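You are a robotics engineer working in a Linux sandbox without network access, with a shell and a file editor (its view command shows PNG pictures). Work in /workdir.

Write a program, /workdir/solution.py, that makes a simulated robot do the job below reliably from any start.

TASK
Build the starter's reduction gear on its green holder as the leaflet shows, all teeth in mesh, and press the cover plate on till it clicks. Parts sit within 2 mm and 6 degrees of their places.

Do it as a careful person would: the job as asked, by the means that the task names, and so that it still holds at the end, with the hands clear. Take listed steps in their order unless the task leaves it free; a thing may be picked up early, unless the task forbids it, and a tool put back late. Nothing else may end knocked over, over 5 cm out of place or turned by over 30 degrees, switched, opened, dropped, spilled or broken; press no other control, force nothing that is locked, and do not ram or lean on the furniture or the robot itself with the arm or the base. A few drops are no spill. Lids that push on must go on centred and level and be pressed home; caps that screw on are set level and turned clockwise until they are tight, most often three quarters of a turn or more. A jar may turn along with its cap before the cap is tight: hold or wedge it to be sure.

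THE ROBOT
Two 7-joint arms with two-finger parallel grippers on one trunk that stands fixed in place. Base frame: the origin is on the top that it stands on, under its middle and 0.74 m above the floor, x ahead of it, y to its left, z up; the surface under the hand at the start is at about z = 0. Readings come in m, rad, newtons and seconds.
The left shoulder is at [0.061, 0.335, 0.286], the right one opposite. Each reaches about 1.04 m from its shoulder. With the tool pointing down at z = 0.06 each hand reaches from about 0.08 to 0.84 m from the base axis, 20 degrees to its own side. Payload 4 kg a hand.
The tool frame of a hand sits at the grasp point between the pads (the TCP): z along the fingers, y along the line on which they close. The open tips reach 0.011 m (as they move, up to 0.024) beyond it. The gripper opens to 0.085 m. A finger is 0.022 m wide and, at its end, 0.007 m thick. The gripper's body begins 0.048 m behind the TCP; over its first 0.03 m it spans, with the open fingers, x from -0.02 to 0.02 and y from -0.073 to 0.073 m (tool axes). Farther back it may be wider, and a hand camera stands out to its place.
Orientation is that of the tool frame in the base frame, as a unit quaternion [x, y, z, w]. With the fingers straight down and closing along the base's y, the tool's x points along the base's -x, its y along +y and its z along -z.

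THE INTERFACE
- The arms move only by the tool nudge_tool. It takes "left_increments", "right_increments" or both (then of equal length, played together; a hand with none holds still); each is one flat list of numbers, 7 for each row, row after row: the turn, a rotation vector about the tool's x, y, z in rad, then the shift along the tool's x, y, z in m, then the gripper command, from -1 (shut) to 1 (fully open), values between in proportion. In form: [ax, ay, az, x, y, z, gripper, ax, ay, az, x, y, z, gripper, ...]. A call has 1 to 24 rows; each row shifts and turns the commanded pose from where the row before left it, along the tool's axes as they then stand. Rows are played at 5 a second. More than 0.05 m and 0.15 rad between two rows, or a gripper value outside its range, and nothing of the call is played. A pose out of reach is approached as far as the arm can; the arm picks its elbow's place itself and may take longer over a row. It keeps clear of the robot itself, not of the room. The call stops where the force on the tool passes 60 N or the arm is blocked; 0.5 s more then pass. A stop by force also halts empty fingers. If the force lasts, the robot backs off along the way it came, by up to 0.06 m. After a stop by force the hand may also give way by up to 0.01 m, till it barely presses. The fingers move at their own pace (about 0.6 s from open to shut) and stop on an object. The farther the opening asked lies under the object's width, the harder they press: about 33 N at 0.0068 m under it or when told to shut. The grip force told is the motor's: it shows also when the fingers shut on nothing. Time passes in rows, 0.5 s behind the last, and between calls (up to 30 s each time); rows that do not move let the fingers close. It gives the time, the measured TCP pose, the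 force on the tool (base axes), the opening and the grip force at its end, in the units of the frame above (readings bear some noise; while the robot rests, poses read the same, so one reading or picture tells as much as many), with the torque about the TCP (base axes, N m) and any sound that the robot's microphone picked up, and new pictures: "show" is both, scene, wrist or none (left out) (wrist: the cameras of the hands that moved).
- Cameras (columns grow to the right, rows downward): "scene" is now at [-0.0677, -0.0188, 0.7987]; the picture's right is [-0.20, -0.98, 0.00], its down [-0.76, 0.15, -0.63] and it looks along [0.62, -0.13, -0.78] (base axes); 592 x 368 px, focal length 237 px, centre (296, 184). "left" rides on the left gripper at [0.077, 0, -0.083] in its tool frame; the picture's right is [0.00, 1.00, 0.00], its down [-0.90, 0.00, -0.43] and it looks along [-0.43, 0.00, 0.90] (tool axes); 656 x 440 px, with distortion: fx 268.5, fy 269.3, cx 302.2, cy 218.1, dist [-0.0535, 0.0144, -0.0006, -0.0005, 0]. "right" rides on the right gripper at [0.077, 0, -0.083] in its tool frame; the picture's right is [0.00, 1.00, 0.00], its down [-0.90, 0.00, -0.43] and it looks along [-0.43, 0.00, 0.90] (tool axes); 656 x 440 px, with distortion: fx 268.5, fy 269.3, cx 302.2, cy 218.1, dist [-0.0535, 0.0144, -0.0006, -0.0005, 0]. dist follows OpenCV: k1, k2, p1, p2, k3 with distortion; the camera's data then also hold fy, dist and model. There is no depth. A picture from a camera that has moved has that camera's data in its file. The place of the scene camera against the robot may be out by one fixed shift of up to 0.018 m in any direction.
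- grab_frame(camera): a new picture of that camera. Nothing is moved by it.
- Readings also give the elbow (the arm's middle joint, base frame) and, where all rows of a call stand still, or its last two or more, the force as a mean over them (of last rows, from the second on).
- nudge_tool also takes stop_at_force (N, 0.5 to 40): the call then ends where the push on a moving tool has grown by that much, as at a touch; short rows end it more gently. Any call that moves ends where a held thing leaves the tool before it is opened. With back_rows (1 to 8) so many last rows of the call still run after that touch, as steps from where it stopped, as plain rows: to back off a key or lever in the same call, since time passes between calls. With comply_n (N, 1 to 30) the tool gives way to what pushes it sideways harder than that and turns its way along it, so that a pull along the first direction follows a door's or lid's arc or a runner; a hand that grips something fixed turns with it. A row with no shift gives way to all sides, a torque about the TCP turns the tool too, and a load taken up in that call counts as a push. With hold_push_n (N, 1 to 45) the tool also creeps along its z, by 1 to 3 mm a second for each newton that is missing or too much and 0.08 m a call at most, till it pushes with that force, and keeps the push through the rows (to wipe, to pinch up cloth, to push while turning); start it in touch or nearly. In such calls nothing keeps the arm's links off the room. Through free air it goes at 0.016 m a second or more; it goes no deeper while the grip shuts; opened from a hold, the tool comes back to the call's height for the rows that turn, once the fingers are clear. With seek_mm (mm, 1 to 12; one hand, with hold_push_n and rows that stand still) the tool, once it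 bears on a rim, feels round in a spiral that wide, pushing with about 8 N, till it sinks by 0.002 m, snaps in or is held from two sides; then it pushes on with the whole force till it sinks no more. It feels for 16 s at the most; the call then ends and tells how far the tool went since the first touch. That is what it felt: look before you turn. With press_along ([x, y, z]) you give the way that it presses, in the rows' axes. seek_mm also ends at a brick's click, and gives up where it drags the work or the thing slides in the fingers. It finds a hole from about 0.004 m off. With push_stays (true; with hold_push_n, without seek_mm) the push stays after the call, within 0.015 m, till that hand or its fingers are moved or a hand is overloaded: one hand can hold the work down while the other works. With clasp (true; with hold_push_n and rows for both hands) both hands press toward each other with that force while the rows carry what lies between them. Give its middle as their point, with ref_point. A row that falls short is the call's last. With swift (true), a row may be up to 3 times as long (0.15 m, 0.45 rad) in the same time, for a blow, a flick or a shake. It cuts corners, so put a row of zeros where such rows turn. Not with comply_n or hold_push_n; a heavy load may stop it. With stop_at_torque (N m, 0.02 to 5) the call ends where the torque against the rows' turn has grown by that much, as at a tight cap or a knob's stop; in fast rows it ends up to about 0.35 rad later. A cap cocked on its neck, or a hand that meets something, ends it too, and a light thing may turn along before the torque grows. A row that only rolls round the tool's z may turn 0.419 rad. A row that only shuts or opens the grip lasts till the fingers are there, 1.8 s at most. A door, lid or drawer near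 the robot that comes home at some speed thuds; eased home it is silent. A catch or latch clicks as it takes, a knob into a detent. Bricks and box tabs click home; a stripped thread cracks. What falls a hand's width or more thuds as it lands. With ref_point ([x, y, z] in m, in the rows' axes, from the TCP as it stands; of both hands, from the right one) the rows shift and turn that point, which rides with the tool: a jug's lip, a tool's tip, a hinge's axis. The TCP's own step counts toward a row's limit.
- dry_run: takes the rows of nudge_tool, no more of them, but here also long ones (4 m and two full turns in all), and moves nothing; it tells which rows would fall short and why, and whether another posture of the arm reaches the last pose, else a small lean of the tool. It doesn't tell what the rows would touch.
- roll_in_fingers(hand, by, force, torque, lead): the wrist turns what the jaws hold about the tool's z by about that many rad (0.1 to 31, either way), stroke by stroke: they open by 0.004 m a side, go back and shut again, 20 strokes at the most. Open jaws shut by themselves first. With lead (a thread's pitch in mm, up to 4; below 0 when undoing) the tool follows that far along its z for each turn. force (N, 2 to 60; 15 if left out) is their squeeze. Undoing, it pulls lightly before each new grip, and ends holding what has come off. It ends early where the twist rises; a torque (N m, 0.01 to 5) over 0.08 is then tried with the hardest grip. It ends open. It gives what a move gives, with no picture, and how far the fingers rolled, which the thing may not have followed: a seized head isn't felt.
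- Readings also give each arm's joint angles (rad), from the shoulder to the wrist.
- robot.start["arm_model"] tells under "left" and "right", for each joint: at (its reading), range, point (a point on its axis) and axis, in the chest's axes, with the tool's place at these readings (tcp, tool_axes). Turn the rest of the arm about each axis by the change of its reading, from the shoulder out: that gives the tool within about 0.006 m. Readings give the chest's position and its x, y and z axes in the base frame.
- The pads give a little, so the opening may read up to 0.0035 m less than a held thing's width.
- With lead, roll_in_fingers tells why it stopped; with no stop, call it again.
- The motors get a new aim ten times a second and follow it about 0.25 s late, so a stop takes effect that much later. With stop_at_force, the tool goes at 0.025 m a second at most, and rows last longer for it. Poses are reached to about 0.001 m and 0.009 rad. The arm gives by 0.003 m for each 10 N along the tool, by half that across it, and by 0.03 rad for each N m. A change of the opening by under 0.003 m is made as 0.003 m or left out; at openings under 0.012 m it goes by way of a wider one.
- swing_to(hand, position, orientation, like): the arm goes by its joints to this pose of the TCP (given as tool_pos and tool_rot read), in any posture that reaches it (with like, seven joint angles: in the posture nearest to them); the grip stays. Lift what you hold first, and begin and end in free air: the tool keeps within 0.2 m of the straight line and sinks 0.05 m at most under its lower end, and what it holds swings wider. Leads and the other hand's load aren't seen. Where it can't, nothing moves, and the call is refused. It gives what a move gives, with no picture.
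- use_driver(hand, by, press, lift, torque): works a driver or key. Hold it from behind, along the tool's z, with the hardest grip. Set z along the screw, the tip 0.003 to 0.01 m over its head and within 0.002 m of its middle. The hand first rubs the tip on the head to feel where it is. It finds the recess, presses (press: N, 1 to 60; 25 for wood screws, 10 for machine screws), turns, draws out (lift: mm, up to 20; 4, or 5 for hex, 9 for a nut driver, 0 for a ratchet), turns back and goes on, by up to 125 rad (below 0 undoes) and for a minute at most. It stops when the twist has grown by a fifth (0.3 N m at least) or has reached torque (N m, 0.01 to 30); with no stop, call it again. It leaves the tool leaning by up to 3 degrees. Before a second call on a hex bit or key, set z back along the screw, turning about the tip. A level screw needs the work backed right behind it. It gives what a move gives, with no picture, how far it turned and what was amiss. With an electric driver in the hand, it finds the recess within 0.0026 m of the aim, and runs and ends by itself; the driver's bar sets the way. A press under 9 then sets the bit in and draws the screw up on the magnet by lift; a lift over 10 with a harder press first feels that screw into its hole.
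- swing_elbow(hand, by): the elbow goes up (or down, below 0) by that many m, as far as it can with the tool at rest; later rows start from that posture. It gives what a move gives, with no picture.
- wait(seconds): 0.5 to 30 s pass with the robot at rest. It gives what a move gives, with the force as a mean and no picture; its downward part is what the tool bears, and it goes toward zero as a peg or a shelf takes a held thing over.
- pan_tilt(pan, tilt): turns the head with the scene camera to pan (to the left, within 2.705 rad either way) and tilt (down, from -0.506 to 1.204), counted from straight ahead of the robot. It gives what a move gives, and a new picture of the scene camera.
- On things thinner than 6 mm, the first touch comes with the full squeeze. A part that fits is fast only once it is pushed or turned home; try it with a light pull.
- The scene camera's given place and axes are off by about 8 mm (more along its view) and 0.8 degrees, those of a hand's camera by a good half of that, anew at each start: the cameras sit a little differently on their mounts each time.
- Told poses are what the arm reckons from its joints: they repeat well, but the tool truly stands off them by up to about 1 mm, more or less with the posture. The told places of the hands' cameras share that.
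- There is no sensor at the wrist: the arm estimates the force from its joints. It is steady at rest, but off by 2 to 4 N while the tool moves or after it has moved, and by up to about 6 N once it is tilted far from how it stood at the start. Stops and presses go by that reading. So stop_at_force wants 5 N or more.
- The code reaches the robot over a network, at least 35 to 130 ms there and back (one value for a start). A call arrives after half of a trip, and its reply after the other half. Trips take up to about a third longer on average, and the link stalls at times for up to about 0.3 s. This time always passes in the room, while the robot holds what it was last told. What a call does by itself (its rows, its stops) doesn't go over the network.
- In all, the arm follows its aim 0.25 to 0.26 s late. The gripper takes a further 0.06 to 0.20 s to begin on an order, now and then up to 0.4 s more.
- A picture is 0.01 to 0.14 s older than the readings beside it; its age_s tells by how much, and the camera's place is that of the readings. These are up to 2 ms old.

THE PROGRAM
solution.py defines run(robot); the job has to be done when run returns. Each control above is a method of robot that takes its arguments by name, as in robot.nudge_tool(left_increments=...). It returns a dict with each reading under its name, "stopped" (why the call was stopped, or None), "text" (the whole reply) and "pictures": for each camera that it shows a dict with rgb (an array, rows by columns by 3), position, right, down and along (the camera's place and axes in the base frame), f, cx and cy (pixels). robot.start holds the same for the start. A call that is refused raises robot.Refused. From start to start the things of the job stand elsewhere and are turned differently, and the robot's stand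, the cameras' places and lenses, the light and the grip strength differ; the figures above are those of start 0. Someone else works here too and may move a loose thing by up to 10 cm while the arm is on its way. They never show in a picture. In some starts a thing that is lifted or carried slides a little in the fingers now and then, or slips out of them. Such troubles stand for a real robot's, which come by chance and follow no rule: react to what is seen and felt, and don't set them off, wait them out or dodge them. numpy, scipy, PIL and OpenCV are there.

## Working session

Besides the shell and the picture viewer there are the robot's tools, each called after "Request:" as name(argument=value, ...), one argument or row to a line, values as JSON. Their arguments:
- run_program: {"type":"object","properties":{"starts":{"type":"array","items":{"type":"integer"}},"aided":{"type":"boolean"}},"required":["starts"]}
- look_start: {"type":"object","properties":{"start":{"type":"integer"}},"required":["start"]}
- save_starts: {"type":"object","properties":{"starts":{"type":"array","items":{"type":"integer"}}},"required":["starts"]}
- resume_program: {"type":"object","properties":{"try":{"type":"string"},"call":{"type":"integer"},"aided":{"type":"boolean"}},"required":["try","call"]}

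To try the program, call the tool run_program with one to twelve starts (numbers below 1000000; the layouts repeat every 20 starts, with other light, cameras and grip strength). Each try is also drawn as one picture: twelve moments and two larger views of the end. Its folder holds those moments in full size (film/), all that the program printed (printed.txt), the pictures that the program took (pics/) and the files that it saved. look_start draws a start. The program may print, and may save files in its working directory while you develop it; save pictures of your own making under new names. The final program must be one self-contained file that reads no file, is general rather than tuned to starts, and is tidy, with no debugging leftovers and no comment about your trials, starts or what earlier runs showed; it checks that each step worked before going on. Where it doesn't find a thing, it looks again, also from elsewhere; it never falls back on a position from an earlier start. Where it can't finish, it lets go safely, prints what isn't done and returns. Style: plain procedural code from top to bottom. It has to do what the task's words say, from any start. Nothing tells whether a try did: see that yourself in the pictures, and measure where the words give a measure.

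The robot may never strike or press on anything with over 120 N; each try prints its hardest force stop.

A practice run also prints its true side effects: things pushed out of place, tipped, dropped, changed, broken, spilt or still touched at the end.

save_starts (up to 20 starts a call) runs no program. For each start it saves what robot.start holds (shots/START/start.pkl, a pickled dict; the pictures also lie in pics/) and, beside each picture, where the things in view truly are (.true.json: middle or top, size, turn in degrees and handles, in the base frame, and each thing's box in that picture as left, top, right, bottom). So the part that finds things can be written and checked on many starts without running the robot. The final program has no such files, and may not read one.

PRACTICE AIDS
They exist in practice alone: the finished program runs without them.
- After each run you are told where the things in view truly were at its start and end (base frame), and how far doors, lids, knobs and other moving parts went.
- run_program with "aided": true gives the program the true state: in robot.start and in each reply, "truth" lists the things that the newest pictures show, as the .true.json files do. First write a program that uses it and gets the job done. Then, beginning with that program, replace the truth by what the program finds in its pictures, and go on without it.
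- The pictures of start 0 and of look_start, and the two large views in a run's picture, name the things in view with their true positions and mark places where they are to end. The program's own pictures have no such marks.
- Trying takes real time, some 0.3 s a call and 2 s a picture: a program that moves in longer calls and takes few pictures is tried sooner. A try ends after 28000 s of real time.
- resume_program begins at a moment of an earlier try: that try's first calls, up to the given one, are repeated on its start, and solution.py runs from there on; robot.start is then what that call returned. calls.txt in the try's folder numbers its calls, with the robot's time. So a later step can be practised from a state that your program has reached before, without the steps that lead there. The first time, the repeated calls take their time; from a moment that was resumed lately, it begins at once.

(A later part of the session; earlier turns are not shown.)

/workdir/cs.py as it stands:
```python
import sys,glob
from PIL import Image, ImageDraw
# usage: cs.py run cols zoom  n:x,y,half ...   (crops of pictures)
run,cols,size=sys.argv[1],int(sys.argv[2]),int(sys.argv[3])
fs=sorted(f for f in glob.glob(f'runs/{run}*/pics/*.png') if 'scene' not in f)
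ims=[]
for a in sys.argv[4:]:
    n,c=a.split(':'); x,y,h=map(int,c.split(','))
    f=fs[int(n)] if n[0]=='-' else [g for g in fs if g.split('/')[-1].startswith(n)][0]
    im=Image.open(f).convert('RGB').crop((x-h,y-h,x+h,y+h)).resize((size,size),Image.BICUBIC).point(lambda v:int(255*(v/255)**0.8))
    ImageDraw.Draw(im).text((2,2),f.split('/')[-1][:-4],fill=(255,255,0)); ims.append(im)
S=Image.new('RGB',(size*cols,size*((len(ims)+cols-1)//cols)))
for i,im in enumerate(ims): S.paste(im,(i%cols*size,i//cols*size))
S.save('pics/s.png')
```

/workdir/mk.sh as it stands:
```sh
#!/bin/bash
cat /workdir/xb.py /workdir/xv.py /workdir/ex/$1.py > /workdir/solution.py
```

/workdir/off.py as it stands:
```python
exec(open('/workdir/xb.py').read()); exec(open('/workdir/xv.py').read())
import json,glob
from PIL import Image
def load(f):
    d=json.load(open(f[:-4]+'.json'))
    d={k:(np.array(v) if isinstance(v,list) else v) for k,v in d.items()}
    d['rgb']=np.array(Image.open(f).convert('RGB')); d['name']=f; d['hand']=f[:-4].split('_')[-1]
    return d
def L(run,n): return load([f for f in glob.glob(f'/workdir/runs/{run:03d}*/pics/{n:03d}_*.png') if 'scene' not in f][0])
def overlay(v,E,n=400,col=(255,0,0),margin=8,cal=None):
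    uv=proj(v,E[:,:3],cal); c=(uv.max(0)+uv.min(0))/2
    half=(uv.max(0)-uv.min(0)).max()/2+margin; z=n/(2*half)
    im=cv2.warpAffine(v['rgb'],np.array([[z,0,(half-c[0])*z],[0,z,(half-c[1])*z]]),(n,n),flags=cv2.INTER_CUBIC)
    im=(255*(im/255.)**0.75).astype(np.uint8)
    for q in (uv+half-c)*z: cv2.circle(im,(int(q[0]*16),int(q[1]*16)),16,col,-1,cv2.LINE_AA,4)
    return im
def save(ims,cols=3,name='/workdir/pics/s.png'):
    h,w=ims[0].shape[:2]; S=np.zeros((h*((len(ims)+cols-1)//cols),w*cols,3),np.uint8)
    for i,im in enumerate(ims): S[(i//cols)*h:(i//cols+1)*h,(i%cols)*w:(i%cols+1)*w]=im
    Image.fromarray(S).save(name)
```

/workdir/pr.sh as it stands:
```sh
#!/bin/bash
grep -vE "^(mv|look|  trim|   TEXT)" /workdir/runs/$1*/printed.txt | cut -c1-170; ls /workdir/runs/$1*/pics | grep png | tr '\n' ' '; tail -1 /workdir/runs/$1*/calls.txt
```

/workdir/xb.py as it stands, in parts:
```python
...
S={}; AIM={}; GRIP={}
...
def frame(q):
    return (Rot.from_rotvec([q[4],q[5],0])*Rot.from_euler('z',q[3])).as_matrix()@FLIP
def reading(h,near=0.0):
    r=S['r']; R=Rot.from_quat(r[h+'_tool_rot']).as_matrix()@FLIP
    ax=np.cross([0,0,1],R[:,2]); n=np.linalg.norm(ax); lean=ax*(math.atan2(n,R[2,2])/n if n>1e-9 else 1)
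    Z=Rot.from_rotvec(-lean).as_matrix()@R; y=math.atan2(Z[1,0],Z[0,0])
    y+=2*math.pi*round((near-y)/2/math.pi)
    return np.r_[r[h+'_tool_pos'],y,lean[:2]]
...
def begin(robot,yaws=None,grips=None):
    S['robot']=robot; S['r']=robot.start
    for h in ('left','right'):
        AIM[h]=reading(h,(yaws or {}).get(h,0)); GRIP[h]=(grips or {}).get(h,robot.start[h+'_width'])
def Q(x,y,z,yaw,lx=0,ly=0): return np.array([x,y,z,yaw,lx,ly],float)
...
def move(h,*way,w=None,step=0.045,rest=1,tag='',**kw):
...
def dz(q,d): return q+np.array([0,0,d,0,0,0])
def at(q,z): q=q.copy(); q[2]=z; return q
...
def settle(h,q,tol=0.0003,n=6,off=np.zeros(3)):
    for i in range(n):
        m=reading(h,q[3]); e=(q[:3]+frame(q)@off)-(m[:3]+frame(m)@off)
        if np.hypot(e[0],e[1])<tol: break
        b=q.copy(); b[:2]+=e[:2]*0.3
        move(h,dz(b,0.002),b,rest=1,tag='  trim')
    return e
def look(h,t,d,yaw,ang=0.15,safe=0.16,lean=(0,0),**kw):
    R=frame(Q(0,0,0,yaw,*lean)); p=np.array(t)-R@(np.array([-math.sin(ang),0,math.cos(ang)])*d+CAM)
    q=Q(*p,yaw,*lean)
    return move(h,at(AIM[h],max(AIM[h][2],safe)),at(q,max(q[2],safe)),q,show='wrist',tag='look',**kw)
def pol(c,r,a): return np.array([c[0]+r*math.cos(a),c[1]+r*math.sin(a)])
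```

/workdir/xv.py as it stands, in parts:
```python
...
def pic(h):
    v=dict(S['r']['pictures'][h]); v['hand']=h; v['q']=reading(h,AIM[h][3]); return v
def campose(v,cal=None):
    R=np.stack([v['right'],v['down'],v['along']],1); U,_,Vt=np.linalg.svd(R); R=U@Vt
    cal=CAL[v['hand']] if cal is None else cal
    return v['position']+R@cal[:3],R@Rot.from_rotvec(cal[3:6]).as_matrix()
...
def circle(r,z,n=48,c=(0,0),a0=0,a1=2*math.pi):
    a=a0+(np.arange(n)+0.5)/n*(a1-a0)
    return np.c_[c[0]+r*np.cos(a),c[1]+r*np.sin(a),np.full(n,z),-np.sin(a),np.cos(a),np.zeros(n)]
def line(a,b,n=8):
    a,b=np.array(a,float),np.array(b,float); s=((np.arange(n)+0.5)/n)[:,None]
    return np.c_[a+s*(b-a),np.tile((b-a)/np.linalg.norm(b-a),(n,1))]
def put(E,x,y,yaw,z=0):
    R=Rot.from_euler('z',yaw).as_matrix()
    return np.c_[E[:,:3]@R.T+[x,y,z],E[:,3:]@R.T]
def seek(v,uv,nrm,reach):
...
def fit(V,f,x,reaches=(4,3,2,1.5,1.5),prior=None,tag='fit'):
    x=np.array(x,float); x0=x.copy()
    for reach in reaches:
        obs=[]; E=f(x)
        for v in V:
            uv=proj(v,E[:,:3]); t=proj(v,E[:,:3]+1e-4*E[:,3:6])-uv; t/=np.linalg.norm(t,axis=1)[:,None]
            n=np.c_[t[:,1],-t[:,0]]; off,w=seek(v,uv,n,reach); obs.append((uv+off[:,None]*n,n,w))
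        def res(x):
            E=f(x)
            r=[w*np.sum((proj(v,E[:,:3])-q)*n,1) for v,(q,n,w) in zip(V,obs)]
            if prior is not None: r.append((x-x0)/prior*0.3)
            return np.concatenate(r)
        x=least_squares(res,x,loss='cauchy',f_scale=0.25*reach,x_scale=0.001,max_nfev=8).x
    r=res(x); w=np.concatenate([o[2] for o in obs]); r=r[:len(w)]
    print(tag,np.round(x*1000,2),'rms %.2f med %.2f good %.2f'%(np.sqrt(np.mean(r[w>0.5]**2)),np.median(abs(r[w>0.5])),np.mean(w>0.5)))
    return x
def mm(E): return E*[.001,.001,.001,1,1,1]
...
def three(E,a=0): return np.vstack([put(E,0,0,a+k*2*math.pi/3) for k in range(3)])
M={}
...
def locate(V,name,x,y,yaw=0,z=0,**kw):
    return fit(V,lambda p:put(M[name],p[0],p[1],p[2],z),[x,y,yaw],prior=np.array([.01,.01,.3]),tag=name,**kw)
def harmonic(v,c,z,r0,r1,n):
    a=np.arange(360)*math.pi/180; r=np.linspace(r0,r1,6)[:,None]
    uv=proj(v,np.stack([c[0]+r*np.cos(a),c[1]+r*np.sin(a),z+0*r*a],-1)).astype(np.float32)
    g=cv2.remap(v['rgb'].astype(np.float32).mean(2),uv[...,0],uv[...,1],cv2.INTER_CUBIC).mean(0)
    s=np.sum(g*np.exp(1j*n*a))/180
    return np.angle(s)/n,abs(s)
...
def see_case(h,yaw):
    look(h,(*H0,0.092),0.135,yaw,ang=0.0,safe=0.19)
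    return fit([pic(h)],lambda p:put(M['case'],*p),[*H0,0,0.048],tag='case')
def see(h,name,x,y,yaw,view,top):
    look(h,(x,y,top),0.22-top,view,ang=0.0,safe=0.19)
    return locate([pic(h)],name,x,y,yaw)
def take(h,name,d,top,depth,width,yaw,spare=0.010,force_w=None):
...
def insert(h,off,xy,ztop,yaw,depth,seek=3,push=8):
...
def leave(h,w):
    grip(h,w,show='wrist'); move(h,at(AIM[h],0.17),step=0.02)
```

View /workdir/pics/s.png

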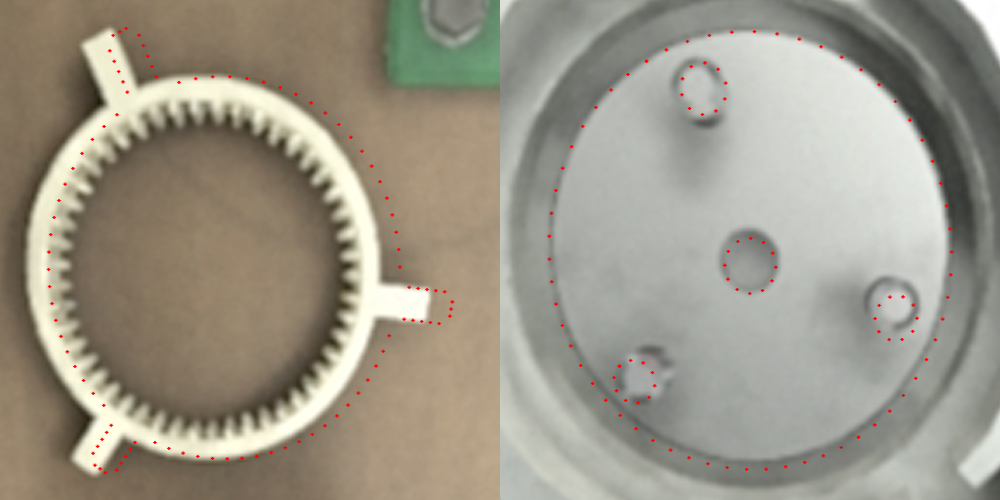

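```bash
cd /workdir; cat >> xv.py <<'E'
def onplane(v,uv,z):
    K=np.array([[v['f'],0,v['cx']],[0,v['fy'],v['cy']],[0,0,1]])
    n=cv2.undistortPoints(np.asarray(uv,float).reshape(-1,1,2),K,np.asarray(v['dist'])).reshape(-1,2)
    p,R=campose(v); d=np.c_[n,np.ones(len(n))]@R.T
    return p+d*((z-p[2])/d[:,2])[:,None]
E
python - <<'E'
from off import *
v=L(14,139)
print(onplane(v,[[152+(512-280)*300/280,70+168*300/280]],0.014))
p=onplane(v,[[152+(514-280)*300/280,70+166*300/280]],0.014)[0]
for a in np.arange(0,3.1,0.4): x=locate([v],'damper',p[0],p[1],a)
locate([L(14,168)],'ring',0.4685,0.0555,math.radians(-186))
E
```

```text
[[0.153  0.0546 0.014 ]]
damper [ 152.95   51.73 -179.66] rms 0.61 med 0.29 good 0.46
damper [151.43  53.73 320.27] rms 0.56 med 0.45 good 0.61
damper [151.88  54.56 870.96] rms 0.70 med 0.51 good 0.57
damper [ 153.87   51.99 1412.68] rms 0.59 med 0.29 good 0.57
damper [ 152.58   52.85 1863.3 ] rms 0.56 med 0.27 good 0.50
damper [ 151.99   54.03 2105.16] rms 0.47 med 0.21 good 0.64
damper [ 152.29   52.33 2594.99] rms 0.67 med 0.36 good 0.68
damper [ 151.98   52.07 2821.13] rms 0.33 med 0.12 good 0.54
ring [  467.49    56.02 -3244.86] rms 0.40 med 0.25 good 1.00
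```

```bash
cd /workdir; python - <<'E'
s=open('xv.py').read()
s=s.replace("    print(tag,np.round","    S['score']=np.mean(w*np.exp(-2*r*r))\n    if tag: print(tag,np.round")
open('xv.py','w').write(s)
E
cat > ex/e7.py <<'E'
def run(robot):
    begin(robot,{'left':1.57,'right':-2.8})
    h='left'
    K=see_case(h,0.3)
    see(h,'damper',0.152,0.053,0,0.3,0.014); v=pic(h); best=[]
    for a in np.arange(0,3.1,0.3):
        x=locate([v],'damper',0.152,0.053,a); best.append((S['score'],tuple(x)))
    d=np.array(max(best)[1]); pk=math.radians(60)
    off=take(h,'damper',d,0.014,0.005,0.008,(d[2]+math.pi/2+0.8)%math.pi-0.8)
    insert(h,off,pol(K,0.04295,K[2]+pk),0.092+0.014,(K[2]+pk+math.pi/2+0.8)%math.pi-0.8,0.007)
    leave(h,0.014)
    K=see_case(h,0.3)
    d=see(h,'ring',0.4675,0.056,math.radians(-186),1.57,0.014)
    yaw=d[2]+math.pi*2-2*math.pi/3
    off=take(h,'ring',d,0.014,0.005,0.070,yaw)
    insert(h,off,K[:2],0.092+0.014,K[2]+math.radians(60),0.008)
    leave(h,0.076)
    K=see_case(h,0.3)
    fit([pic(h)],lambda p:put(M['ring'],*p),[*K[:2],math.pi,0.078])
E
./mk.sh e7
```

```text
(no output)
```

Request:
resume_program(
  try="014_start0",
  call=129,
)

```text
start 0: the program ran to its end; ended at 283 s after 24 calls; force stops 0; side effects: none; picture: runs/015_start0/film.png
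truly, at the start (base frame, m): gear case middle [0.328, 0.108, 0.022], turned -125.0 degrees; planet carrier middle [0.504, 0.296, 0.04], turned 7.0 degrees; ring gear middle [0.463, 0.056, 0.007], turned -96.0 degrees; sun gear middle [0.463, 0.144, 0.08], turned -95.0 degrees; planet bush middle [0.37, -0.158, 0.006], turned -1.0 degrees; planet gear middle [0.467, -0.048, 0.006], turned 75.0 degrees; planet bush middle [0.322, -0.183, 0.006], turned -165.0 degrees; planet gear middle [0.243, -0.255, 0.006], turned -161.0 degrees; gear damper middle [0.26, -0.311, 0.007], turned 170.0 degrees; planet gear middle [0.406, -0.19, 0.006], turned 170.0 degrees; cover plate middle [0.462, -0.367, 0.007], turned -30.0 degrees; wooden shaft block middle [0.466, 0.184, 0.032], turned -95.0 degrees; gear leaflet middle [0.625, -0.002, 0.133], turned -91.0 degrees; end cover middle [0.462, 0.435, 0.024], turned -100.0 degrees; blue regulator middle [0.352, 0.421, 0.01], turned -102.0 degrees
truly, at the end (base frame, m): gear case middle [0.363, -0.04, 0.07], turned -90.0 degrees; planet carrier middle [0.356, -0.04, 0.051], turned 2.0 degrees; ring gear middle [0.351, -0.04, 0.085], turned -90.0 degrees; sun gear middle [0.463, 0.144, 0.08], turned -95.0 degrees; planet bush middle [0.37, -0.158, 0.006], turned -1.0 degrees; planet gear middle [0.467, -0.048, 0.006], turned 75.0 degrees; gear damper middle [0.314, -0.04, 0.085], turned 0.0 degrees; planet bush middle [0.322, -0.183, 0.006], turned -165.0 degrees; planet gear middle [0.243, -0.255, 0.006], turned -161.0 degrees; gear damper middle [0.378, -0.077, 0.085], turned 121.0 degrees; planet gear middle [0.406, -0.19, 0.006], turned 170.0 degrees; cover plate middle [0.462, -0.367, 0.007], turned -30.0 degrees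; gear leaflet middle [0.625, -0.002, 0.133], turned -91.0 degrees; wooden shaft block middle [0.466, 0.184, 0.032], turned -95.0 degrees
0.524 -0.004  0.001] e [ 0.4  0.6 -0.2] F [0.9, 0.8, -0.2] T [0.01, 0.14, -0.04] w 0.0 26.7  
  trim l [378.2  -1.6 129.4] [-0.522 -0.004  0.001] e [0.3 0.5 0.6] F [1.2, -0.2, 1.7] T [0.13, 0.14, -0.06] w 0.0 26.0  
mv l [378.1  -1.5 119.1] [-0.522 -0.004  0.001] e [0.1 0.4 0.3] F [-0.7, 1.3, 1.8] T [-0.11, -0.08, -0.07] w 0.0 27.0  
INS [ 0.1  0.4 -6.7  0.8 -3.9  1. ] False
grip l [378.4  -1.9 119.3] [-0.522  0.002 -0.001] e [0.4 0.  0.5] F [1.1, 0.7, 1.4] T [-0.05, 0.08, -0.03] w 0.0141 0.0  
mv l [378.   -1.9 170.4] [-0.522  0.002 -0.001] e [-0.   0.   0.4] F [-1.0, 0.0, 1.3] T [-0.01, -0.11, -0.13] w 0.0141 0.0  
look l [430.5 -16.7 143.9] [0.301 0.006 0.001] e [-0.1 -0.5 -0.1] F [0.8, -0.1, 2.6] T [0.17, 0.08, -0.06] w 0.0141 0.2  
case [356.54 -38.85   1.33  47.7 ] rms 0.18 med 0.09 good 0.68
look l [467.4 133.6 136.8] [1.574 0.    0.   ] e [-0.2  0.6 -0.2] F [1.4, 1.8, -0.1] T [-0.21, 0.26, -0.03] w 0.0141 0.0  
ring [  467.94    56.05 -3245.65] rms 0.40 med 0.27 good 1.00
mv l [468.4  55.8  36.8] [ 0.941 -0.001  0.002] e [ 0.5 -0.2  0. ] F [0.6, -0.1, 0.5] T [0.15, -0.03, -0.04] w 0.08 0.1  
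ring [  467.21    55.3  -3249.78] rms 0.45 med 0.26 good 0.91
mv l [467.8  56.3  24.1] [ 0.941 -0.001  0.002] e [-0.1  0.3  0.3] F [-1.1, -1.1, 0.3] T [0.17, -0.19, -0.06] w 0.08 0.0  
grip l [467.8  56.3  24.4] [ 0.941 -0.001  0.002] e [-0.1  0.2  0.5] F [-1.0, -0.7, 0.4] T [0.12, -0.16, -0.06] w 0.0704 32.5  
off [ 0.0984 -0.2739 10.3999]
mv l [468.2  56.2  34.1] [ 0.943 -0.001  0.002] e [0.3 0.2 0.3] F [-1.0, 0.6, 1.7] T [0.02, -0.11, -0.06] w 0.0704 32.8  
mv l [467.8  56.4 170.2] [ 0.943 -0.001  0.002] e [-0.1  0.4  0.2] F [1.7, -1.9, 0.8] T [0.44, 0.25, -0.05] w 0.0704 32.7  
mv l [356.3 -38.9 119.1] [ 1.047  0.    -0.004] e [-0.3 -0.1 -0.3] F [1.0, 1.0, 0.8] T [-0.11, 0.06, 0.03] w 0.0704 32.8  
mv l [356.4 -39.2 108.5] [ 1.047  0.    -0.004] e [-0.2 -0.4  0.1] F [-0.4, 0.3, 1.5] T [-0.08, -0.03, -0.1] w 0.0704 32.3  
INS [-0.2 -0.4 -7.9 -1.3  0.3 -4.5] False
grip l [356.4 -39.2 108.5] [ 1.047  0.    -0.004] e [-0.2 -0.4  0.1] F [-0.5, 0.4, 1.6] T [-0.09, -0.02, -0.1] w 0.0768 0.0  
mv l [356.9 -38.9 170. ] [ 1.049 -0.002 -0.004] e [ 0.3 -0.1  0. ] F [0.1, -1.1, 1.8] T [0.22, 0.0, -0.08] w 0.0765 0.0  
look l [430.8 -16.2 143.9] [ 0.301  0.003 -0.004] e [ 0.2  0.  -0.1] F [0.1, 2.3, -0.1] T [-0.34, -0.02, -0.06] w 0.0765 0.0  
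case [356.19 -38.93   0.81  47.59] rms 0.27 med 0.16 good 0.69
fit [ 356.05  -38.34 3136.18   77.67] rms 0.47 med 0.27 good 0.79
```

```bash
cd /workdir; ./pr.sh 015 | tail -22
```

```text
damper [ 152.03   53.09 1364.12] rms 0.46 med 0.18 good 0.11
damper [ 152.55   51.09 1975.11] rms 0.09 med 0.07 good 0.21
damper [ 152.55   51.08 1975.28] rms 0.10 med 0.06 good 0.21
damper [ 151.51   53.46 1977.37] rms 0.08 med 0.08 good 0.21
damper [ 151.31   53.95 1988.98] rms 0.07 med 0.06 good 0.21
damper [ 152.83   51.55 2609.84] rms 0.47 med 0.12 good 0.11
damper [ 153.24   52.15 3000.85] rms 0.28 med 0.28 good 0.07
damper [ 153.11   50.61 1907.94] rms 0.39 med 0.26 good 0.18
grip l [153.2  50.5  33.8] [ 0.403 -0.002  0.002] e [ 0.6 -0.4  0.5] F [0.0, 0.2, 2.5] T [-0.05, -0.12, -0.05] w 0.0 26.5  
off [ 0.3216  0.8342 19.7995]
INS [ 0.1  0.4 -6.7  0.8 -3.9  1. ] False
grip l [378.4  -1.9 119.3] [-0.522  0.002 -0.001] e [0.4 0.  0.5] F [1.1, 0.7, 1.4] T [-0.05, 0.08, -0.03] w 0.0141 0.0  
case [356.54 -38.85   1.33  47.7 ] rms 0.18 med 0.09 good 0.68
ring [  467.94    56.05 -3245.65] rms 0.40 med 0.27 good 1.00
ring [  467.21    55.3  -3249.78] rms 0.45 med 0.26 good 0.91
grip l [467.8  56.3  24.4] [ 0.941 -0.001  0.002] e [-0.1  0.2  0.5] F [-1.0, -0.7, 0.4] T [0.12, -0.16, -0.06] w 0.0704 32.5  
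off [ 0.0984 -0.2739 10.3999]
INS [-0.2 -0.4 -7.9 -1.3  0.3 -4.5] False
grip l [356.4 -39.2 108.5] [ 1.047  0.    -0.004] e [-0.2 -0.4  0.1] F [-0.5, 0.4, 1.6] T [-0.09, -0.02, -0.1] w 0.0768 0.0  
case [356.19 -38.93   0.81  47.59] rms 0.27 med 0.16 good 0.69
fit [ 356.05  -38.34 3136.18   77.67] rms 0.47 med 0.27 good 0.79
170_left.png 171_left.png 172_left.png 173_left.png 176_left.png 179_left.png 182_left.png 185_left.png 186_left.png 187_left.png 189_left.png 193_left.png 195_left.png 197_left.png 153 282.9 s nudge_tool
```

```bash
cd /workdir; python - <<'E'
from off import *
v=L(15,186); x=locate([v],'ring',0.4679,0.056,-3.2456)
for r0,r1 in ((0.029,0.030),(0.0295,0.031)):
    a,m=harmonic(v,x,0.014,r0,r1,48); print(((a-x[2])*48/2/math.pi)%1,m)
v=L(15,197)
a,m=harmonic(v,(0.3561,-0.0388),0.092,0.029,0.0305,48); print(((a-math.pi)*48/2/math.pi)%1,m)
E
python cs.py 015 3 330 171:302,150,150 193:302,200,150 197:302,110,110
```

```text
ring [  467.93    56.05 -3245.8 ] rms 0.40 med 0.27 good 1.00
0.9914360506587947 46.960548948114614
0.9927149807645428 40.208347398175164
0.9976158694501969 37.376349184397135
```

View /workdir/pics/s.png

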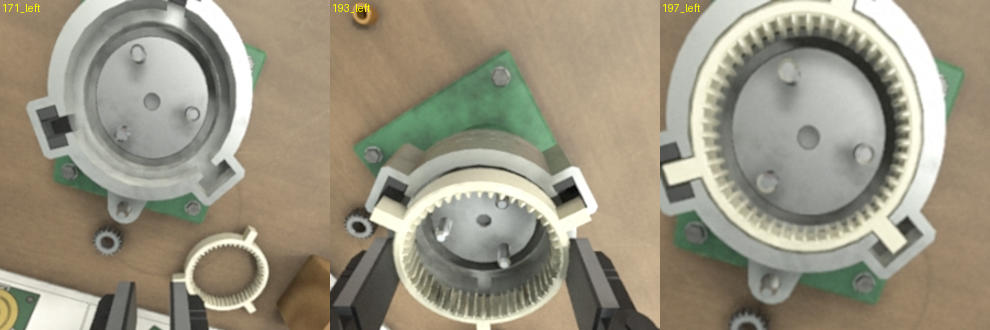

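```bash
cd /workdir
cat > ex/e8.py <<'E'
def pins(h,cy):
    K=see_case(h,0.3)
    c=fit([pic(h)],lambda p:put(mm(np.vstack([circle(25.6,77,60),circle(3.3,77,12),three(circle(2.2,91,10,(18.75,0)))])),*p),[*K[:2],cy,0],prior=np.array([.01,.01,.3,1e-6]),tag='carrier')
    return K,c
def run(robot):
    begin(robot,{'left':0.3,'right':-2.8})
    h='left'; cy=1.571
    for k,(x,y) in enumerate(((0.37,-0.158),(0.322,-0.183),(0.193,-0.181))):
        K,c=pins(h,cy); cy=c[2]
        d=see(h,'bush',x,y,0,0.3,0.012)
        off=take(h,'bush',d,0.012,0.004,0.011,0.3)
        a=cy+k*2*math.pi/3
        insert(h,off,pol(c,0.01875,a)+np.array([0.0008*k,0]),0.091+0.012,0.3,0.006)
        leave(h,0.017)
    for k,(x,y,t) in enumerate(((0.467,-0.048,75),(0.406,-0.19,170),(0.243,-0.255,-161))):
        K,c=pins(h,cy); cy=c[2]
        d=see(h,'planet',x,y,0,0.3,0.012)
        ph,m=harmonic(pic(h),d,0.0115,0.0103,0.0115,18); print('phase',math.degrees(ph)%20,t%20,m)
        P=math.pi/9
        yaw=ph+P/2-math.pi/2; yaw+=P*round((0.3-yaw)/P)
        off=take(h,'planet',d,0.012,0.004,0.0245,yaw)
        a=cy+k*2*math.pi/3
        ap=a-(48*(a-K[2]-math.pi)-math.pi)/18
        yaw=ap+P/2-math.pi/2; yaw+=P*round((0.3-yaw)/P)
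        insert(h,off,pol(c,0.01875,a),0.092+0.012,yaw+(0,0.05,0.1)[k],0.007)
        leave(h,0.031)
    K,c=pins(h,cy)
E
./mk.sh e8
```

```text
(no output)
```

Request:
resume_program(
  try="015_start0",
  call=153,
)

```text
start 0: the program ran to its end; ended at 398 s after 73 calls; force stops 0; side effects: none; picture: runs/016_start0/film.png
truly, at the start (base frame, m): gear case middle [0.328, 0.108, 0.022], turned -125.0 degrees; planet carrier middle [0.504, 0.296, 0.04], turned 7.0 degrees; ring gear middle [0.463, 0.056, 0.007], turned -96.0 degrees; sun gear middle [0.463, 0.144, 0.08], turned -95.0 degrees; planet bush middle [0.37, -0.158, 0.006], turned -1.0 degrees; planet gear middle [0.467, -0.048, 0.006], turned 75.0 degrees; planet bush middle [0.322, -0.183, 0.006], turned -165.0 degrees; planet gear middle [0.243, -0.255, 0.006], turned -161.0 degrees; gear damper middle [0.26, -0.311, 0.007], turned 170.0 degrees; planet gear middle [0.406, -0.19, 0.006], turned 170.0 degrees; cover plate middle [0.462, -0.367, 0.007], turned -30.0 degrees; wooden shaft block middle [0.466, 0.184, 0.032], turned -95.0 degrees; gear leaflet middle [0.625, -0.002, 0.133], turned -91.0 degrees; end cover middle [0.462, 0.435, 0.024], turned -100.0 degrees; blue regulator middle [0.352, 0.421, 0.01], turned -102.0 degrees
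truly, at the end (base frame, m): gear case middle [0.364, -0.04, 0.07], turned -90.0 degrees; planet carrier middle [0.357, -0.04, 0.051], turned 2.0 degrees; ring gear middle [0.352, -0.04, 0.085], turned -89.0 degrees; sun gear middle [0.463, 0.144, 0.08], turned -95.0 degrees; planet bush middle [0.356, -0.021, 0.083], turned 4.0 degrees; planet gear middle [0.356, -0.021, 0.083], turned 76.0 degrees; gear damper middle [0.314, -0.04, 0.085], turned 0.0 degrees; planet bush middle [0.341, -0.05, 0.083], turned -164.0 degrees; planet gear middle [0.374, -0.049, 0.083], turned -160.0 degrees; gear damper middle [0.379, -0.077, 0.085], turned 120.0 degrees; planet bush middle [0.374, -0.048, 0.083], turned -84.0 degrees; planet gear middle [0.341, -0.049, 0.083], turned 176.0 degrees; cover plate middle [0.462, -0.367, 0.007], turned -30.0 degrees; gear leaflet middle [0.625, -0.002, 0.133], turned -91.0 degrees; wooden shaft block middle [0.466, 0.184, 0.032], turned -95.0 degrees
.002 0.002] e [-0.3  0.2  0.2] F [0.5, 1.0, 0.5] T [-0.14, 0.06, 0.0] w 0.0243 32.5  
mv l [341.3 -49.7 116.6] [0.303 0.002 0.002] e [ 0.2 -0.4 -0.1] F [0.8, -0.9, 2.6] T [0.1, 0.06, -0.04] w 0.0243 32.0  
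INS [ 0.2 -0.4 -7.1 -2.7  1.7  2.3] False
grip l [341.3 -49.7 116.6] [0.303 0.002 0.002] e [ 0.2 -0.4 -0.1] F [0.8, -0.9, 2.8] T [0.11, 0.07, -0.04] w 0.0314 0.0  
mv l [341.  -49.1 170.5] [ 0.303 -0.     0.002] e [-0.1  0.2  0.5] F [1.2, 0.8, 2.2] T [-0.12, 0.17, -0.1] w 0.0314 0.2  
look l [430.8 -16.3 144. ] [ 0.303  0.    -0.002] e [ 0.2 -0.1 -0. ] F [-0.5, -0.2, 1.0] T [0.06, -0.01, -0.14] w 0.0314 0.1  
case [356.6  -38.73   0.55  47.58] rms 0.30 med 0.16 good 0.73
carrier [ 356.85  -38.68 1623.86   -0.  ] rms 0.68 med 0.50 good 0.89
look l [ 316.1 -232.3  136.8] [ 0.303  0.    -0.002] e [-0.5 -0.1 -0.2] F [1.6, -1.7, 0.7] T [0.11, 0.19, -0.06] w 0.0314 0.0  
planet [ 243.01 -254.2   -39.12] rms 0.17 med 0.14 good 1.00
phase 19.21428752215915 19 16.54749287115794
mv l [ 242.9 -254.3   43.6] [ 0.338 -0.     0.002] e [-0.1 -0.1 -0.2] F [0.3, -1.2, 0.8] T [0.27, -0.05, -0.13] w 0.0339 0.0  
planet [ 241.73 -254.33  -42.56] rms 0.43 med 0.26 good 1.00
mv l [ 243.2 -254.3   31.2] [ 0.338 -0.     0.002] e [ 0.2 -0.1 -0.6] F [0.9, 0.0, 1.1] T [0.04, 0.11, 0.0] w 0.0339 0.0  
grip l [ 243.2 -254.4   31.4] [ 0.338 -0.     0.002] e [ 0.1 -0.2 -0.2] F [0.8, 0.2, 1.3] T [0.03, 0.11, 0.01] w 0.0243 32.6  
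off [ 0.0722  0.2492 19.4003]
mv l [ 243.  -254.4   41.9] [ 0.338 -0.     0.002] e [-0.  -0.2  0.1] F [1.2, 0.6, 1.1] T [-0.12, 0.1, -0.08] w 0.0243 32.5  
mv l [ 243.  -254.1  169.8] [ 0.338 -0.     0.002] e [-0.   0.1 -0.2] F [-1.2, 1.2, -0.5] T [-0.19, -0.2, -0.03] w 0.0243 32.7  
mv l [373.8 -47.4 126.7] [ 0.362  0.001 -0.006] e [ 0.2 -0.2  0.3] F [1.9, 0.7, 1.9] T [-0.01, 0.17, -0.16] w 0.0243 32.6  
mv l [373.7 -47.6 116. ] [ 0.362 -0.001 -0.004] e [ 0.1 -0.4 -0.4] F [1.1, 2.3, 0.1] T [-0.26, 0.16, 0.03] w 0.0243 32.1  
INS [ 0.1 -0.4 -7.4 -0.2 -1.2 -4.3] False
grip l [373.8 -47.7 116.1] [ 0.362 -0.001 -0.004] e [ 0.2 -0.5 -0.3] F [1.4, 2.9, 2.3] T [-0.4, 0.18, 0.08] w 0.0314 0.0  
mv l [374.1 -47.8 170.3] [ 0.362 -0.001 -0.004] e [ 0.5 -0.6  0.3] F [0.7, -0.2, 2.7] T [0.07, 0.02, -0.07] w 0.0314 0.1  
look l [430.8 -16.6 143.4] [ 0.295 -0.     0.002] e [ 0.2 -0.4 -0.6] F [2.1, 0.1, 2.0] T [0.09, 0.29, 0.03] w 0.0314 0.2  
case [356.39 -38.96   0.46  47.43] rms 0.29 med 0.16 good 0.74
carrier [ 356.44  -38.68 1636.85   -0.  ] rms 0.60 med 0.44 good 0.80
```

```bash
cd /workdir; ./pr.sh 016 | grep -v "^case" | cut -c1-150
```

```text
carrier [ 355.93  -39.11 1569.34   -0.  ] rms 0.57 med 0.40 good 0.87
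bush [ 369.29 -156.93  445.85] rms 0.68 med 0.21 good 0.93
bush [ 368.82 -157.2   484.97] rms 0.43 med 0.26 good 0.97
grip l [ 369.  -156.7   32.5] [0.299 0.002 0.   ] e [-0.2  0.2  0.2] F [1.2, -1.6, -0.7] T [0.3, 0.15, -0.03] w 0.0109 22.2  
off [-0.2045 -0.3483 20.4994]
INS [ 0.3 -0.2 -6.2 -0.9 -2.3  1.7] False
grip l [356.1 -20.6 117.3] [ 0.299 -0.004  0.001] e [ 0.3 -0.2 -0.2] F [2.4, 1.3, 0.5] T [-0.17, 0.33, -0.16] w 0.0166 0.1  
carrier [ 356.03  -38.35 1621.64   -0.  ] rms 0.55 med 0.41 good 0.93
bush [ 322.02 -182.93  311.09] rms 0.82 med 0.52 good 1.00
bush [ 321.09 -182.84  272.63] rms 0.34 med 0.22 good 1.00
grip l [ 321.8 -182.7   32.6] [0.299 0.001 0.006] e [-0.2  0.2  0.2] F [0.2, 0.5, 1.8] T [-0.03, 0.0, 0.04] w 0.0109 19.8  
off [-0.2631 -0.3445 20.5979]
INS [-0.5  0.3 -6.6  1.   0.   0. ] False
grip l [340.3 -48.3 117. ] [0.301 0.    0.   ] e [-0.5  0.3 -0.6] F [-1.5, -0.4, 1.2] T [0.13, -0.22, 0.0] w 0.0166 0.2  
carrier [ 356.37  -38.27 1620.04   -0.  ] rms 0.62 med 0.39 good 0.88
bush [ 193.08 -180.58  -94.13] rms 0.24 med 0.14 good 0.93
bush [ 192.36 -180.95  -81.7 ] rms 0.33 med 0.22 good 1.00
grip l [ 193.5 -180.9   32.3] [0.301 0.    0.   ] e [ 0.3 -0.2 -0.1] F [-2.8, 1.7, 1.5] T [-0.23, -0.41, -0.03] w 0.0109 19.9  
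off [ 0.3097  0.4285 20.3   ]
INS [ 0.9 -0.2 -1.2  1.   2.   0.3] True
SEEK [ 1.5 -1.4 -7.1  1.  -3.1 -6.5]
grip l [376.4 -48.1 116.2] [ 0.301 -0.003 -0.007] e [0. 0. 0.] F [2.1, -0.8, -0.8] T [0.09, 0.16, -0.03] w 0.0166 0.1  
carrier [ 356.97  -39.3  1629.2    -0.  ] rms 0.66 med 0.42 good 0.92
planet [ 467.24  -48.03 -448.57] rms 0.93 med 0.52 good 0.97
phase 14.642327477911115 15 10.607819417603153
planet [ 466.23  -47.87 -432.34] rms 0.37 med 0.16 good 1.00
grip l [466.8 -48.2  31.7] [ 0.255 -0.002 -0.   ] e [-0.3  0.  -0.1] F [-0.4, -1.3, -0.2] T [0.19, 0.06, -0.08] w 0.0243 32.4  
off [-0.4739  0.0931 19.6997]
INS [ 1.  -0.1 -6.8  1.4 -7.7 -3. ] False
grip l [356.4 -20.8 116.9] [ 0.255 -0.007 -0.005] e [ 1.  -0.1  0.2] F [-0.6, -1.0, 2.2] T [0.13, -0.08, -0.04] w 0.0314 0.0  
carrier [ 356.59  -39.08 1627.9    -0.  ] rms 0.63 med 0.43 good 0.87
planet [ 405.38 -189.62  314.7 ] rms 0.17 med 0.09 good 1.00
phase 10.218870441675843 10 13.278598407602471
planet [ 404.55 -189.65  287.97] rms 0.23 med 0.15 good 1.00
grip l [ 405.6 -189.3   31.7] [ 0.172 -0.002  0.002] e [0.2 0.2 0.1] F [0.9, 1.6, 2.7] T [-0.27, 0.11, -0.03] w 0.0243 32.9  
off [ 0.2315 -0.2454 19.701 ]
INS [ 0.2 -0.4 -7.1 -2.7  1.7  2.3] False
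grip l [341.3 -49.7 116.6] [0.303 0.002 0.002] e [ 0.2 -0.4 -0.1] F [0.8, -0.9, 2.8] T [0.11, 0.07, -0.04] w 0.0314 0.0  
carrier [ 356.85  -38.68 1623.86   -0.  ] rms 0.68 med 0.50 good 0.89
planet [ 243.01 -254.2   -39.12] rms 0.17 med 0.14 good 1.00
phase 19.21428752215915 19 16.54749287115794
planet [ 241.73 -254.33  -42.56] rms 0.43 med 0.26 good 1.00
grip l [ 243.2 -254.4   31.4] [ 0.338 -0.     0.002] e [ 0.1 -0.2 -0.2] F [0.8, 0.2, 1.3] T [0.03, 0.11, 0.01] w 0.0243 32.6  
off [ 0.0722  0.2492 19.4003]
INS [ 0.1 -0.4 -7.4 -0.2 -1.2 -4.3] False
grip l [373.8 -47.7 116.1] [ 0.362 -0.001 -0.004] e [ 0.2 -0.5 -0.3] F [1.4, 2.9, 2.3] T [-0.4, 0.18, 0.08] w 0.0314 0.0  
carrier [ 356.44  -38.68 1636.85   -0.  ] rms 0.60 med 0.44 good 0.80
199_left.png 200_left.png 201_left.png 202_left.png 204_left.png 208_left.png 211_left.png 213_left.png 214_left.png 215_left.png 218_left.png 221_lef
```

```bash
cd /workdir; tail -1 runs/016_start0/calls.txt; cat > ex/e9.py <<'E'
def pins(h,cy):
    K=see_case(h,0.3)
    c=fit([pic(h)],lambda p:put(mm(np.vstack([circle(3.3,77,12),three(circle(5.5,89,20,(18.75,0)))])),*p),[*K[:2],cy,0],prior=np.array([.01,.01,.3,1e-6]),tag='carrier')
    return K,c
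def run(robot):
    begin(robot,{'left':0.3,'right':-2.8})
    h='left'; cy=1.63
    K,c=pins(h,cy); cy=c[2]; v=pic(h)
    for k in range(3):
        a=cy+k*2*math.pi/3
        ap=a-(48*(a-K[2]-math.pi)-math.pi)/18
        ph,m=harmonic(v,pol(c,0.01875,a),0.0885,0.0103,0.0115,18)
        sun=a-(math.pi-18*(a+math.pi-ph))/12
        print('planet',math.degrees(ph)%20,math.degrees(ap)%20,m,'sun',math.degrees(sun)%30)
    sun=cy-(math.pi-18*(cy+math.pi-(cy-(48*(cy-K[2]-math.pi)-math.pi)/18)))/12
    print('sun wanted',math.degrees(sun)%30)
    look(h,(0.463,0.144,0.101),0.13,1.2,ang=0.0,safe=0.19,w=0.085)
    d=locate([pic(h)],'sun',0.463,0.144)
    ph,m=harmonic(pic(h),d,0.0755,0.0072,0.0083,12); print('phase',math.degrees(ph)%30,-95%30,m)
    off=take(h,'sun',d,0.101,0.018,0.012,1.2)
    move(h,at(AIM[h],0.2),show='wrist')
    yaw=1.2+sun-ph; P=math.pi/6; yaw+=P*round((0.3-yaw)/P)
    t=insert(h,off,c[:2],0.089+0.038,yaw,0.015)
    leave(h,0.02)
    K,c=pins(h,cy)
    look(h,(0.462,-0.367,0.007),0.2,-0.5,ang=0.0,safe=0.19,w=0.085)
    d=locate([pic(h)],'cover',0.462,-0.367)
E
./mk.sh e9
```

```text
226 398.1 s nudge_tool
```

Request:
resume_program(
  try="016_start0",
  call=226,
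)

```text
start 0: the program ran to its end; ended at 443 s after 18 calls; force stops 0; side effects: none; picture: runs/017_start0/film.png
truly, at the start (base frame, m): gear case middle [0.328, 0.108, 0.022], turned -125.0 degrees; planet carrier middle [0.504, 0.296, 0.04], turned 7.0 degrees; ring gear middle [0.463, 0.056, 0.007], turned -96.0 degrees; sun gear middle [0.463, 0.144, 0.08], turned -95.0 degrees; planet bush middle [0.37, -0.158, 0.006], turned -1.0 degrees; planet gear middle [0.467, -0.048, 0.006], turned 75.0 degrees; planet bush middle [0.322, -0.183, 0.006], turned -165.0 degrees; planet gear middle [0.243, -0.255, 0.006], turned -161.0 degrees; gear damper middle [0.26, -0.311, 0.007], turned 170.0 degrees; planet gear middle [0.406, -0.19, 0.006], turned 170.0 degrees; cover plate middle [0.462, -0.367, 0.007], turned -30.0 degrees; wooden shaft block middle [0.466, 0.184, 0.032], turned -95.0 degrees; gear leaflet middle [0.625, -0.002, 0.133], turned -91.0 degrees; end cover middle [0.462, 0.435, 0.024], turned -100.0 degrees; blue regulator middle [0.352, 0.421, 0.01], turned -102.0 degrees
truly, at the end (base frame, m): gear case middle [0.363, -0.04, 0.07], turned -90.0 degrees; planet carrier middle [0.356, -0.04, 0.051], turned 5.0 degrees; ring gear middle [0.351, -0.04, 0.085], turned -89.0 degrees; sun gear middle [0.356, -0.04, 0.094], turned -133.0 degrees; planet gear middle [0.373, -0.048, 0.083], turned -165.0 degrees; gear damper middle [0.378, -0.077, 0.085], turned 120.0 degrees; planet bush middle [0.373, -0.048, 0.083], turned -84.0 degrees; cover plate middle [0.462, -0.367, 0.007], turned -30.0 degrees; gear leaflet middle [0.625, -0.002, 0.133], turned -91.0 degrees; wooden shaft block middle [0.466, 0.184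, 0.032], turned -95.0 degrees
0.   0.2  1. ] F [1.1, 0.4, 0.8] T [0.05, 0.1, -0.1] w 0.0115 23.7  
mv l [462.4 143.9 170. ] [ 1.203  0.001 -0.002] e [-0.1  0.2  0. ] F [0.9, 0.9, -0.1] T [-0.16, 0.13, -0.12] w 0.0115 24.1  
mv l [462.7 143.8 199.8] [ 1.201 -0.001  0.002] e [ 0.2  0.  -0.2] F [0.7, -0.2, -0.5] T [0.08, -0.03, -0.13] w 0.0115 23.5  
mv l [355.1 -37.8 136.4] [ 0.509 -0.002  0.001] e [-1.   0.6 -0.4] F [0.2, -0.7, 0.7] T [0.15, 0.0, -0.09] w 0.0115 23.7  
  trim l [356.2 -38.9 137.4] [ 0.512 -0.001  0.002] e [-0.2 -0.3  0.6] F [0.9, 0.5, 0.6] T [0.0, 0.04, 0.03] w 0.0115 24.0  
  trim l [355.6 -37.6 136.8] [ 0.503 -0.     0.002] e [-0.5  0.6 -0. ] F [1.2, 0.0, -0.1] T [-0.09, 0.12, -0.05] w 0.0115 23.7  
  trim l [356.6 -38.6 136.7] [ 0.503 -0.     0.002] e [ 0.3  0.  -0.1] F [1.6, -0.1, 0.0] T [-0.06, 0.26, -0.03] w 0.0115 23.9  
mv l [356.4 -39.1 121.6] [ 0.507 -0.002  0.001] e [ 0.3 -0.7  2.8] F [-2.0, 1.9, 1.1] T [-0.36, -0.35, -0.05] w 0.0115 24.3 stopped in row 10 (left hand): the force on the tool changed by as much as was asked; the commanded pose now lies on the row's line, as far along as the tool got 
   TEXT ["left joints allow a turn about the tool's z of: [2.269, -5.76]", 'stops so far: 1, the hardest at 64 N', "stopped in row 10 (left hand): the force on the tool changed by as much as was asked; the commanded pose now lies on the row's line, as far along as the tool got"]
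INS [  0.3  -0.7 -12.2  -1.1  -2.4   1.4] True
mv l [354.9 -39.8 119.9] [ 0.518 -0.006 -0.01 ] e [-1.5 -0.7 -1.7] F [5.3, -1.2, 6.9] T [-0.06, -0.14, -0.16] w 0.0115 24.4  
   TEXT ["left joints allow a turn about the tool's z of: [2.269, -5.76]", 'the left tool went since the first touch: [-0.0013, -0.0005, -0.0017]', 'stops so far: 1, the hardest at 64 N']
SEEK [ -1.2  -1.4 -13.9   9.1  -5.7  -9.8]
grip l [354.9 -39.6 119.9] [ 0.514 -0.006 -0.01 ] e [-1.5 -0.5 -1.7] F [0.1, 0.1, 0.8] T [-0.07, -0.05, -0.11] w 0.0205 0.1  
mv l [351.8 -38.2 164.4] [ 0.516 -0.003 -0.003] e [-4.6  0.9 -5.6] F [-2.2, 0.2, 1.4] T [0.05, -0.37, -0.15] w 0.0208 0.0  
look l [430.7 -16.4 143.4] [ 0.293 -0.001  0.004] e [ 0.1 -0.2 -0.6] F [0.0, 1.4, -0.3] T [-0.22, -0.03, -0.16] w 0.0205 0.1  
case [356.51 -38.96   0.94  47.75] rms 0.34 med 0.18 good 0.75
carrier [ 356.26  -39.09 1612.04    0.  ] rms 0.60 med 0.50 good 0.85
look l [ 484.1 -231.   189.3] [-0.148 -0.002  0.002] e [-45.5 172.9  65.3] F [-1.1, 1.4, 1.8] T [-0.13, -0.14, -0.07] w 0.0851 0.1  
cover [ 461.15 -365.89  -36.11] rms 0.27 med 0.18 good 1.00
```

```bash
cd /workdir; ./pr.sh 017 | cut -c1-150
```

```text
case [356.41 -38.91   0.92  47.65] rms 0.31 med 0.18 good 0.74
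carrier [ 356.16  -38.37 1615.44   -0.  ] rms 0.61 med 0.35 good 0.97
planet 13.366785302381617 15.877521824113273 15.029218927894004 sun 16.344178191130936
planet 15.960154145750803 15.877521824113245 11.345807741748928 sun 12.454124926077156
planet 7.922930266782087 15.877521824113174 7.733130718572539 sun 24.50996074453019
sun wanted 12.57807340853341
sun [462.54 143.71 -43.3 ] rms 0.55 med 0.39 good 0.72
phase 22.199539097791956 25 1.6344048228766175
sun [461.74 143.37 -46.44] rms 0.54 med 0.30 good 1.00
grip l [462.4 143.7 107.8] [ 1.201  0.001 -0.002] e [-0.1 -0.   0.3] F [2.7, 0.6, 2.5] T [-0.14, 0.41, -0.1] w 0.0115 24.1  
off [-0.046  -0.1169  6.8002]
INS [  0.3  -0.7 -12.2  -1.1  -2.4   1.4] True
SEEK [ -1.2  -1.4 -13.9   9.1  -5.7  -9.8]
grip l [354.9 -39.6 119.9] [ 0.514 -0.006 -0.01 ] e [-1.5 -0.5 -1.7] F [0.1, 0.1, 0.8] T [-0.07, -0.05, -0.11] w 0.0205 0.1  
case [356.51 -38.96   0.94  47.75] rms 0.34 med 0.18 good 0.75
carrier [ 356.26  -39.09 1612.04    0.  ] rms 0.60 med 0.50 good 0.85
cover [ 461.15 -365.89  -36.11] rms 0.27 med 0.18 good 1.00
280_left.png 281_left.png 282_left.png 283_left.png 285_left.png 289_left.png 290_left.png 297_left.png 299_left.png 300_left.png 244 443.3 s nudge_to
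```

```bash
cd /workdir; python cs.py 017 3 340 280:302,95,70 281:302,95,30 282:302,240,50 289:302,230,60 290:302,220,90 299:302,95,70
```

```text
(no output)
```

View /workdir/pics/s.png

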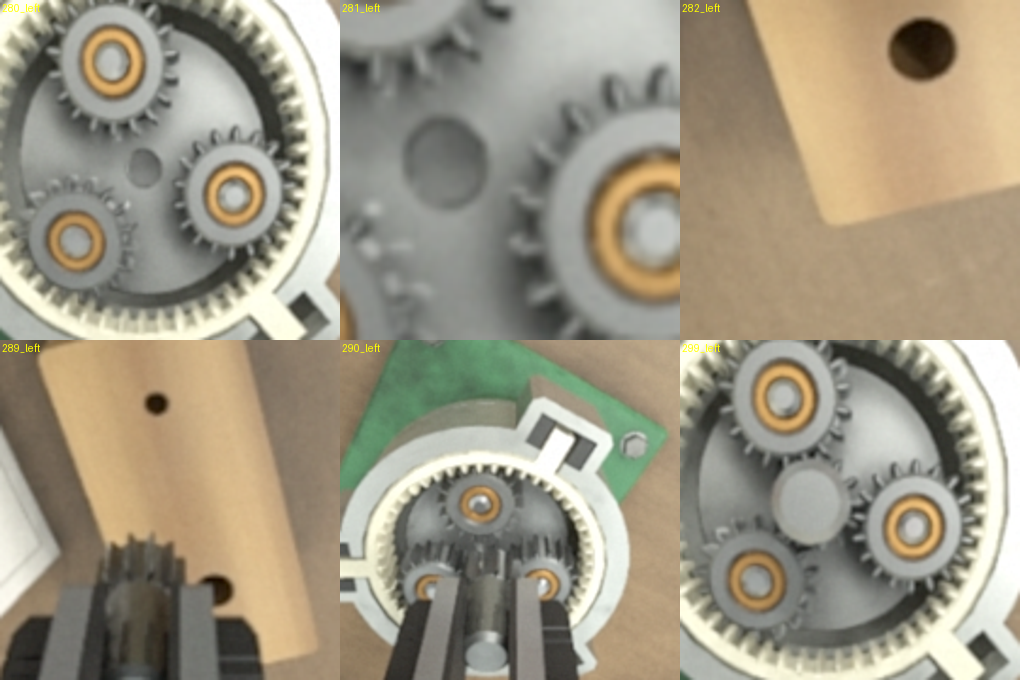

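```bash
cd /workdir
cat > ex/e10.py <<'E'
def run(robot):
    begin(robot,{'left':0,'right':-2.8})
    move('left',Q(0.35,0.35,0.3,0.5))
    h='right'
    move(h,Q(0.25,-0.55,0.33,-2.0),Q(0.35,-0.4,0.3,-1.0))
    look(h,(0.462,-0.367,0.007),0.15,-0.5,ang=0.0,safe=0.19,w=0.085)
    d=locate([pic(h)],'cover',0.4612,-0.366)
    K=see_case(h,-0.5)
    off=take(h,'cover',d,0.013,0.008,0.032,-0.5)
    move(h,at(AIM[h],0.25),show='both')
    t=Q(*K[:2],0.092+0.013,-0.5); t[:3]-=frame(t)@off
    move(h,at(t,0.2),dz(t,0.03),show='wrist')
    settle(h,dz(t,0.03),0.0005,n=3)
    r=move(h,dz(t,-0.006),step=0.002,stop_at_force=6,show='wrist')
    print('INS',np.round((reading(h,-0.5)-t)*1000,1),r['text'][-300:])
    for f in (10,15,20,25,30,35,40):
        r=move(h,hold_push_n=f,rest=6); AIM[h]=reading(h,-0.5)
        print('PUSH',f,np.round((reading(h,-0.5)-t)*1000,1),[k for k in r if not k.startswith(('left_','right_'))])
    leave(h,0.045)
    K=see_case(h,-0.5)
E
./mk.sh e10
```

```text
(no output)
```

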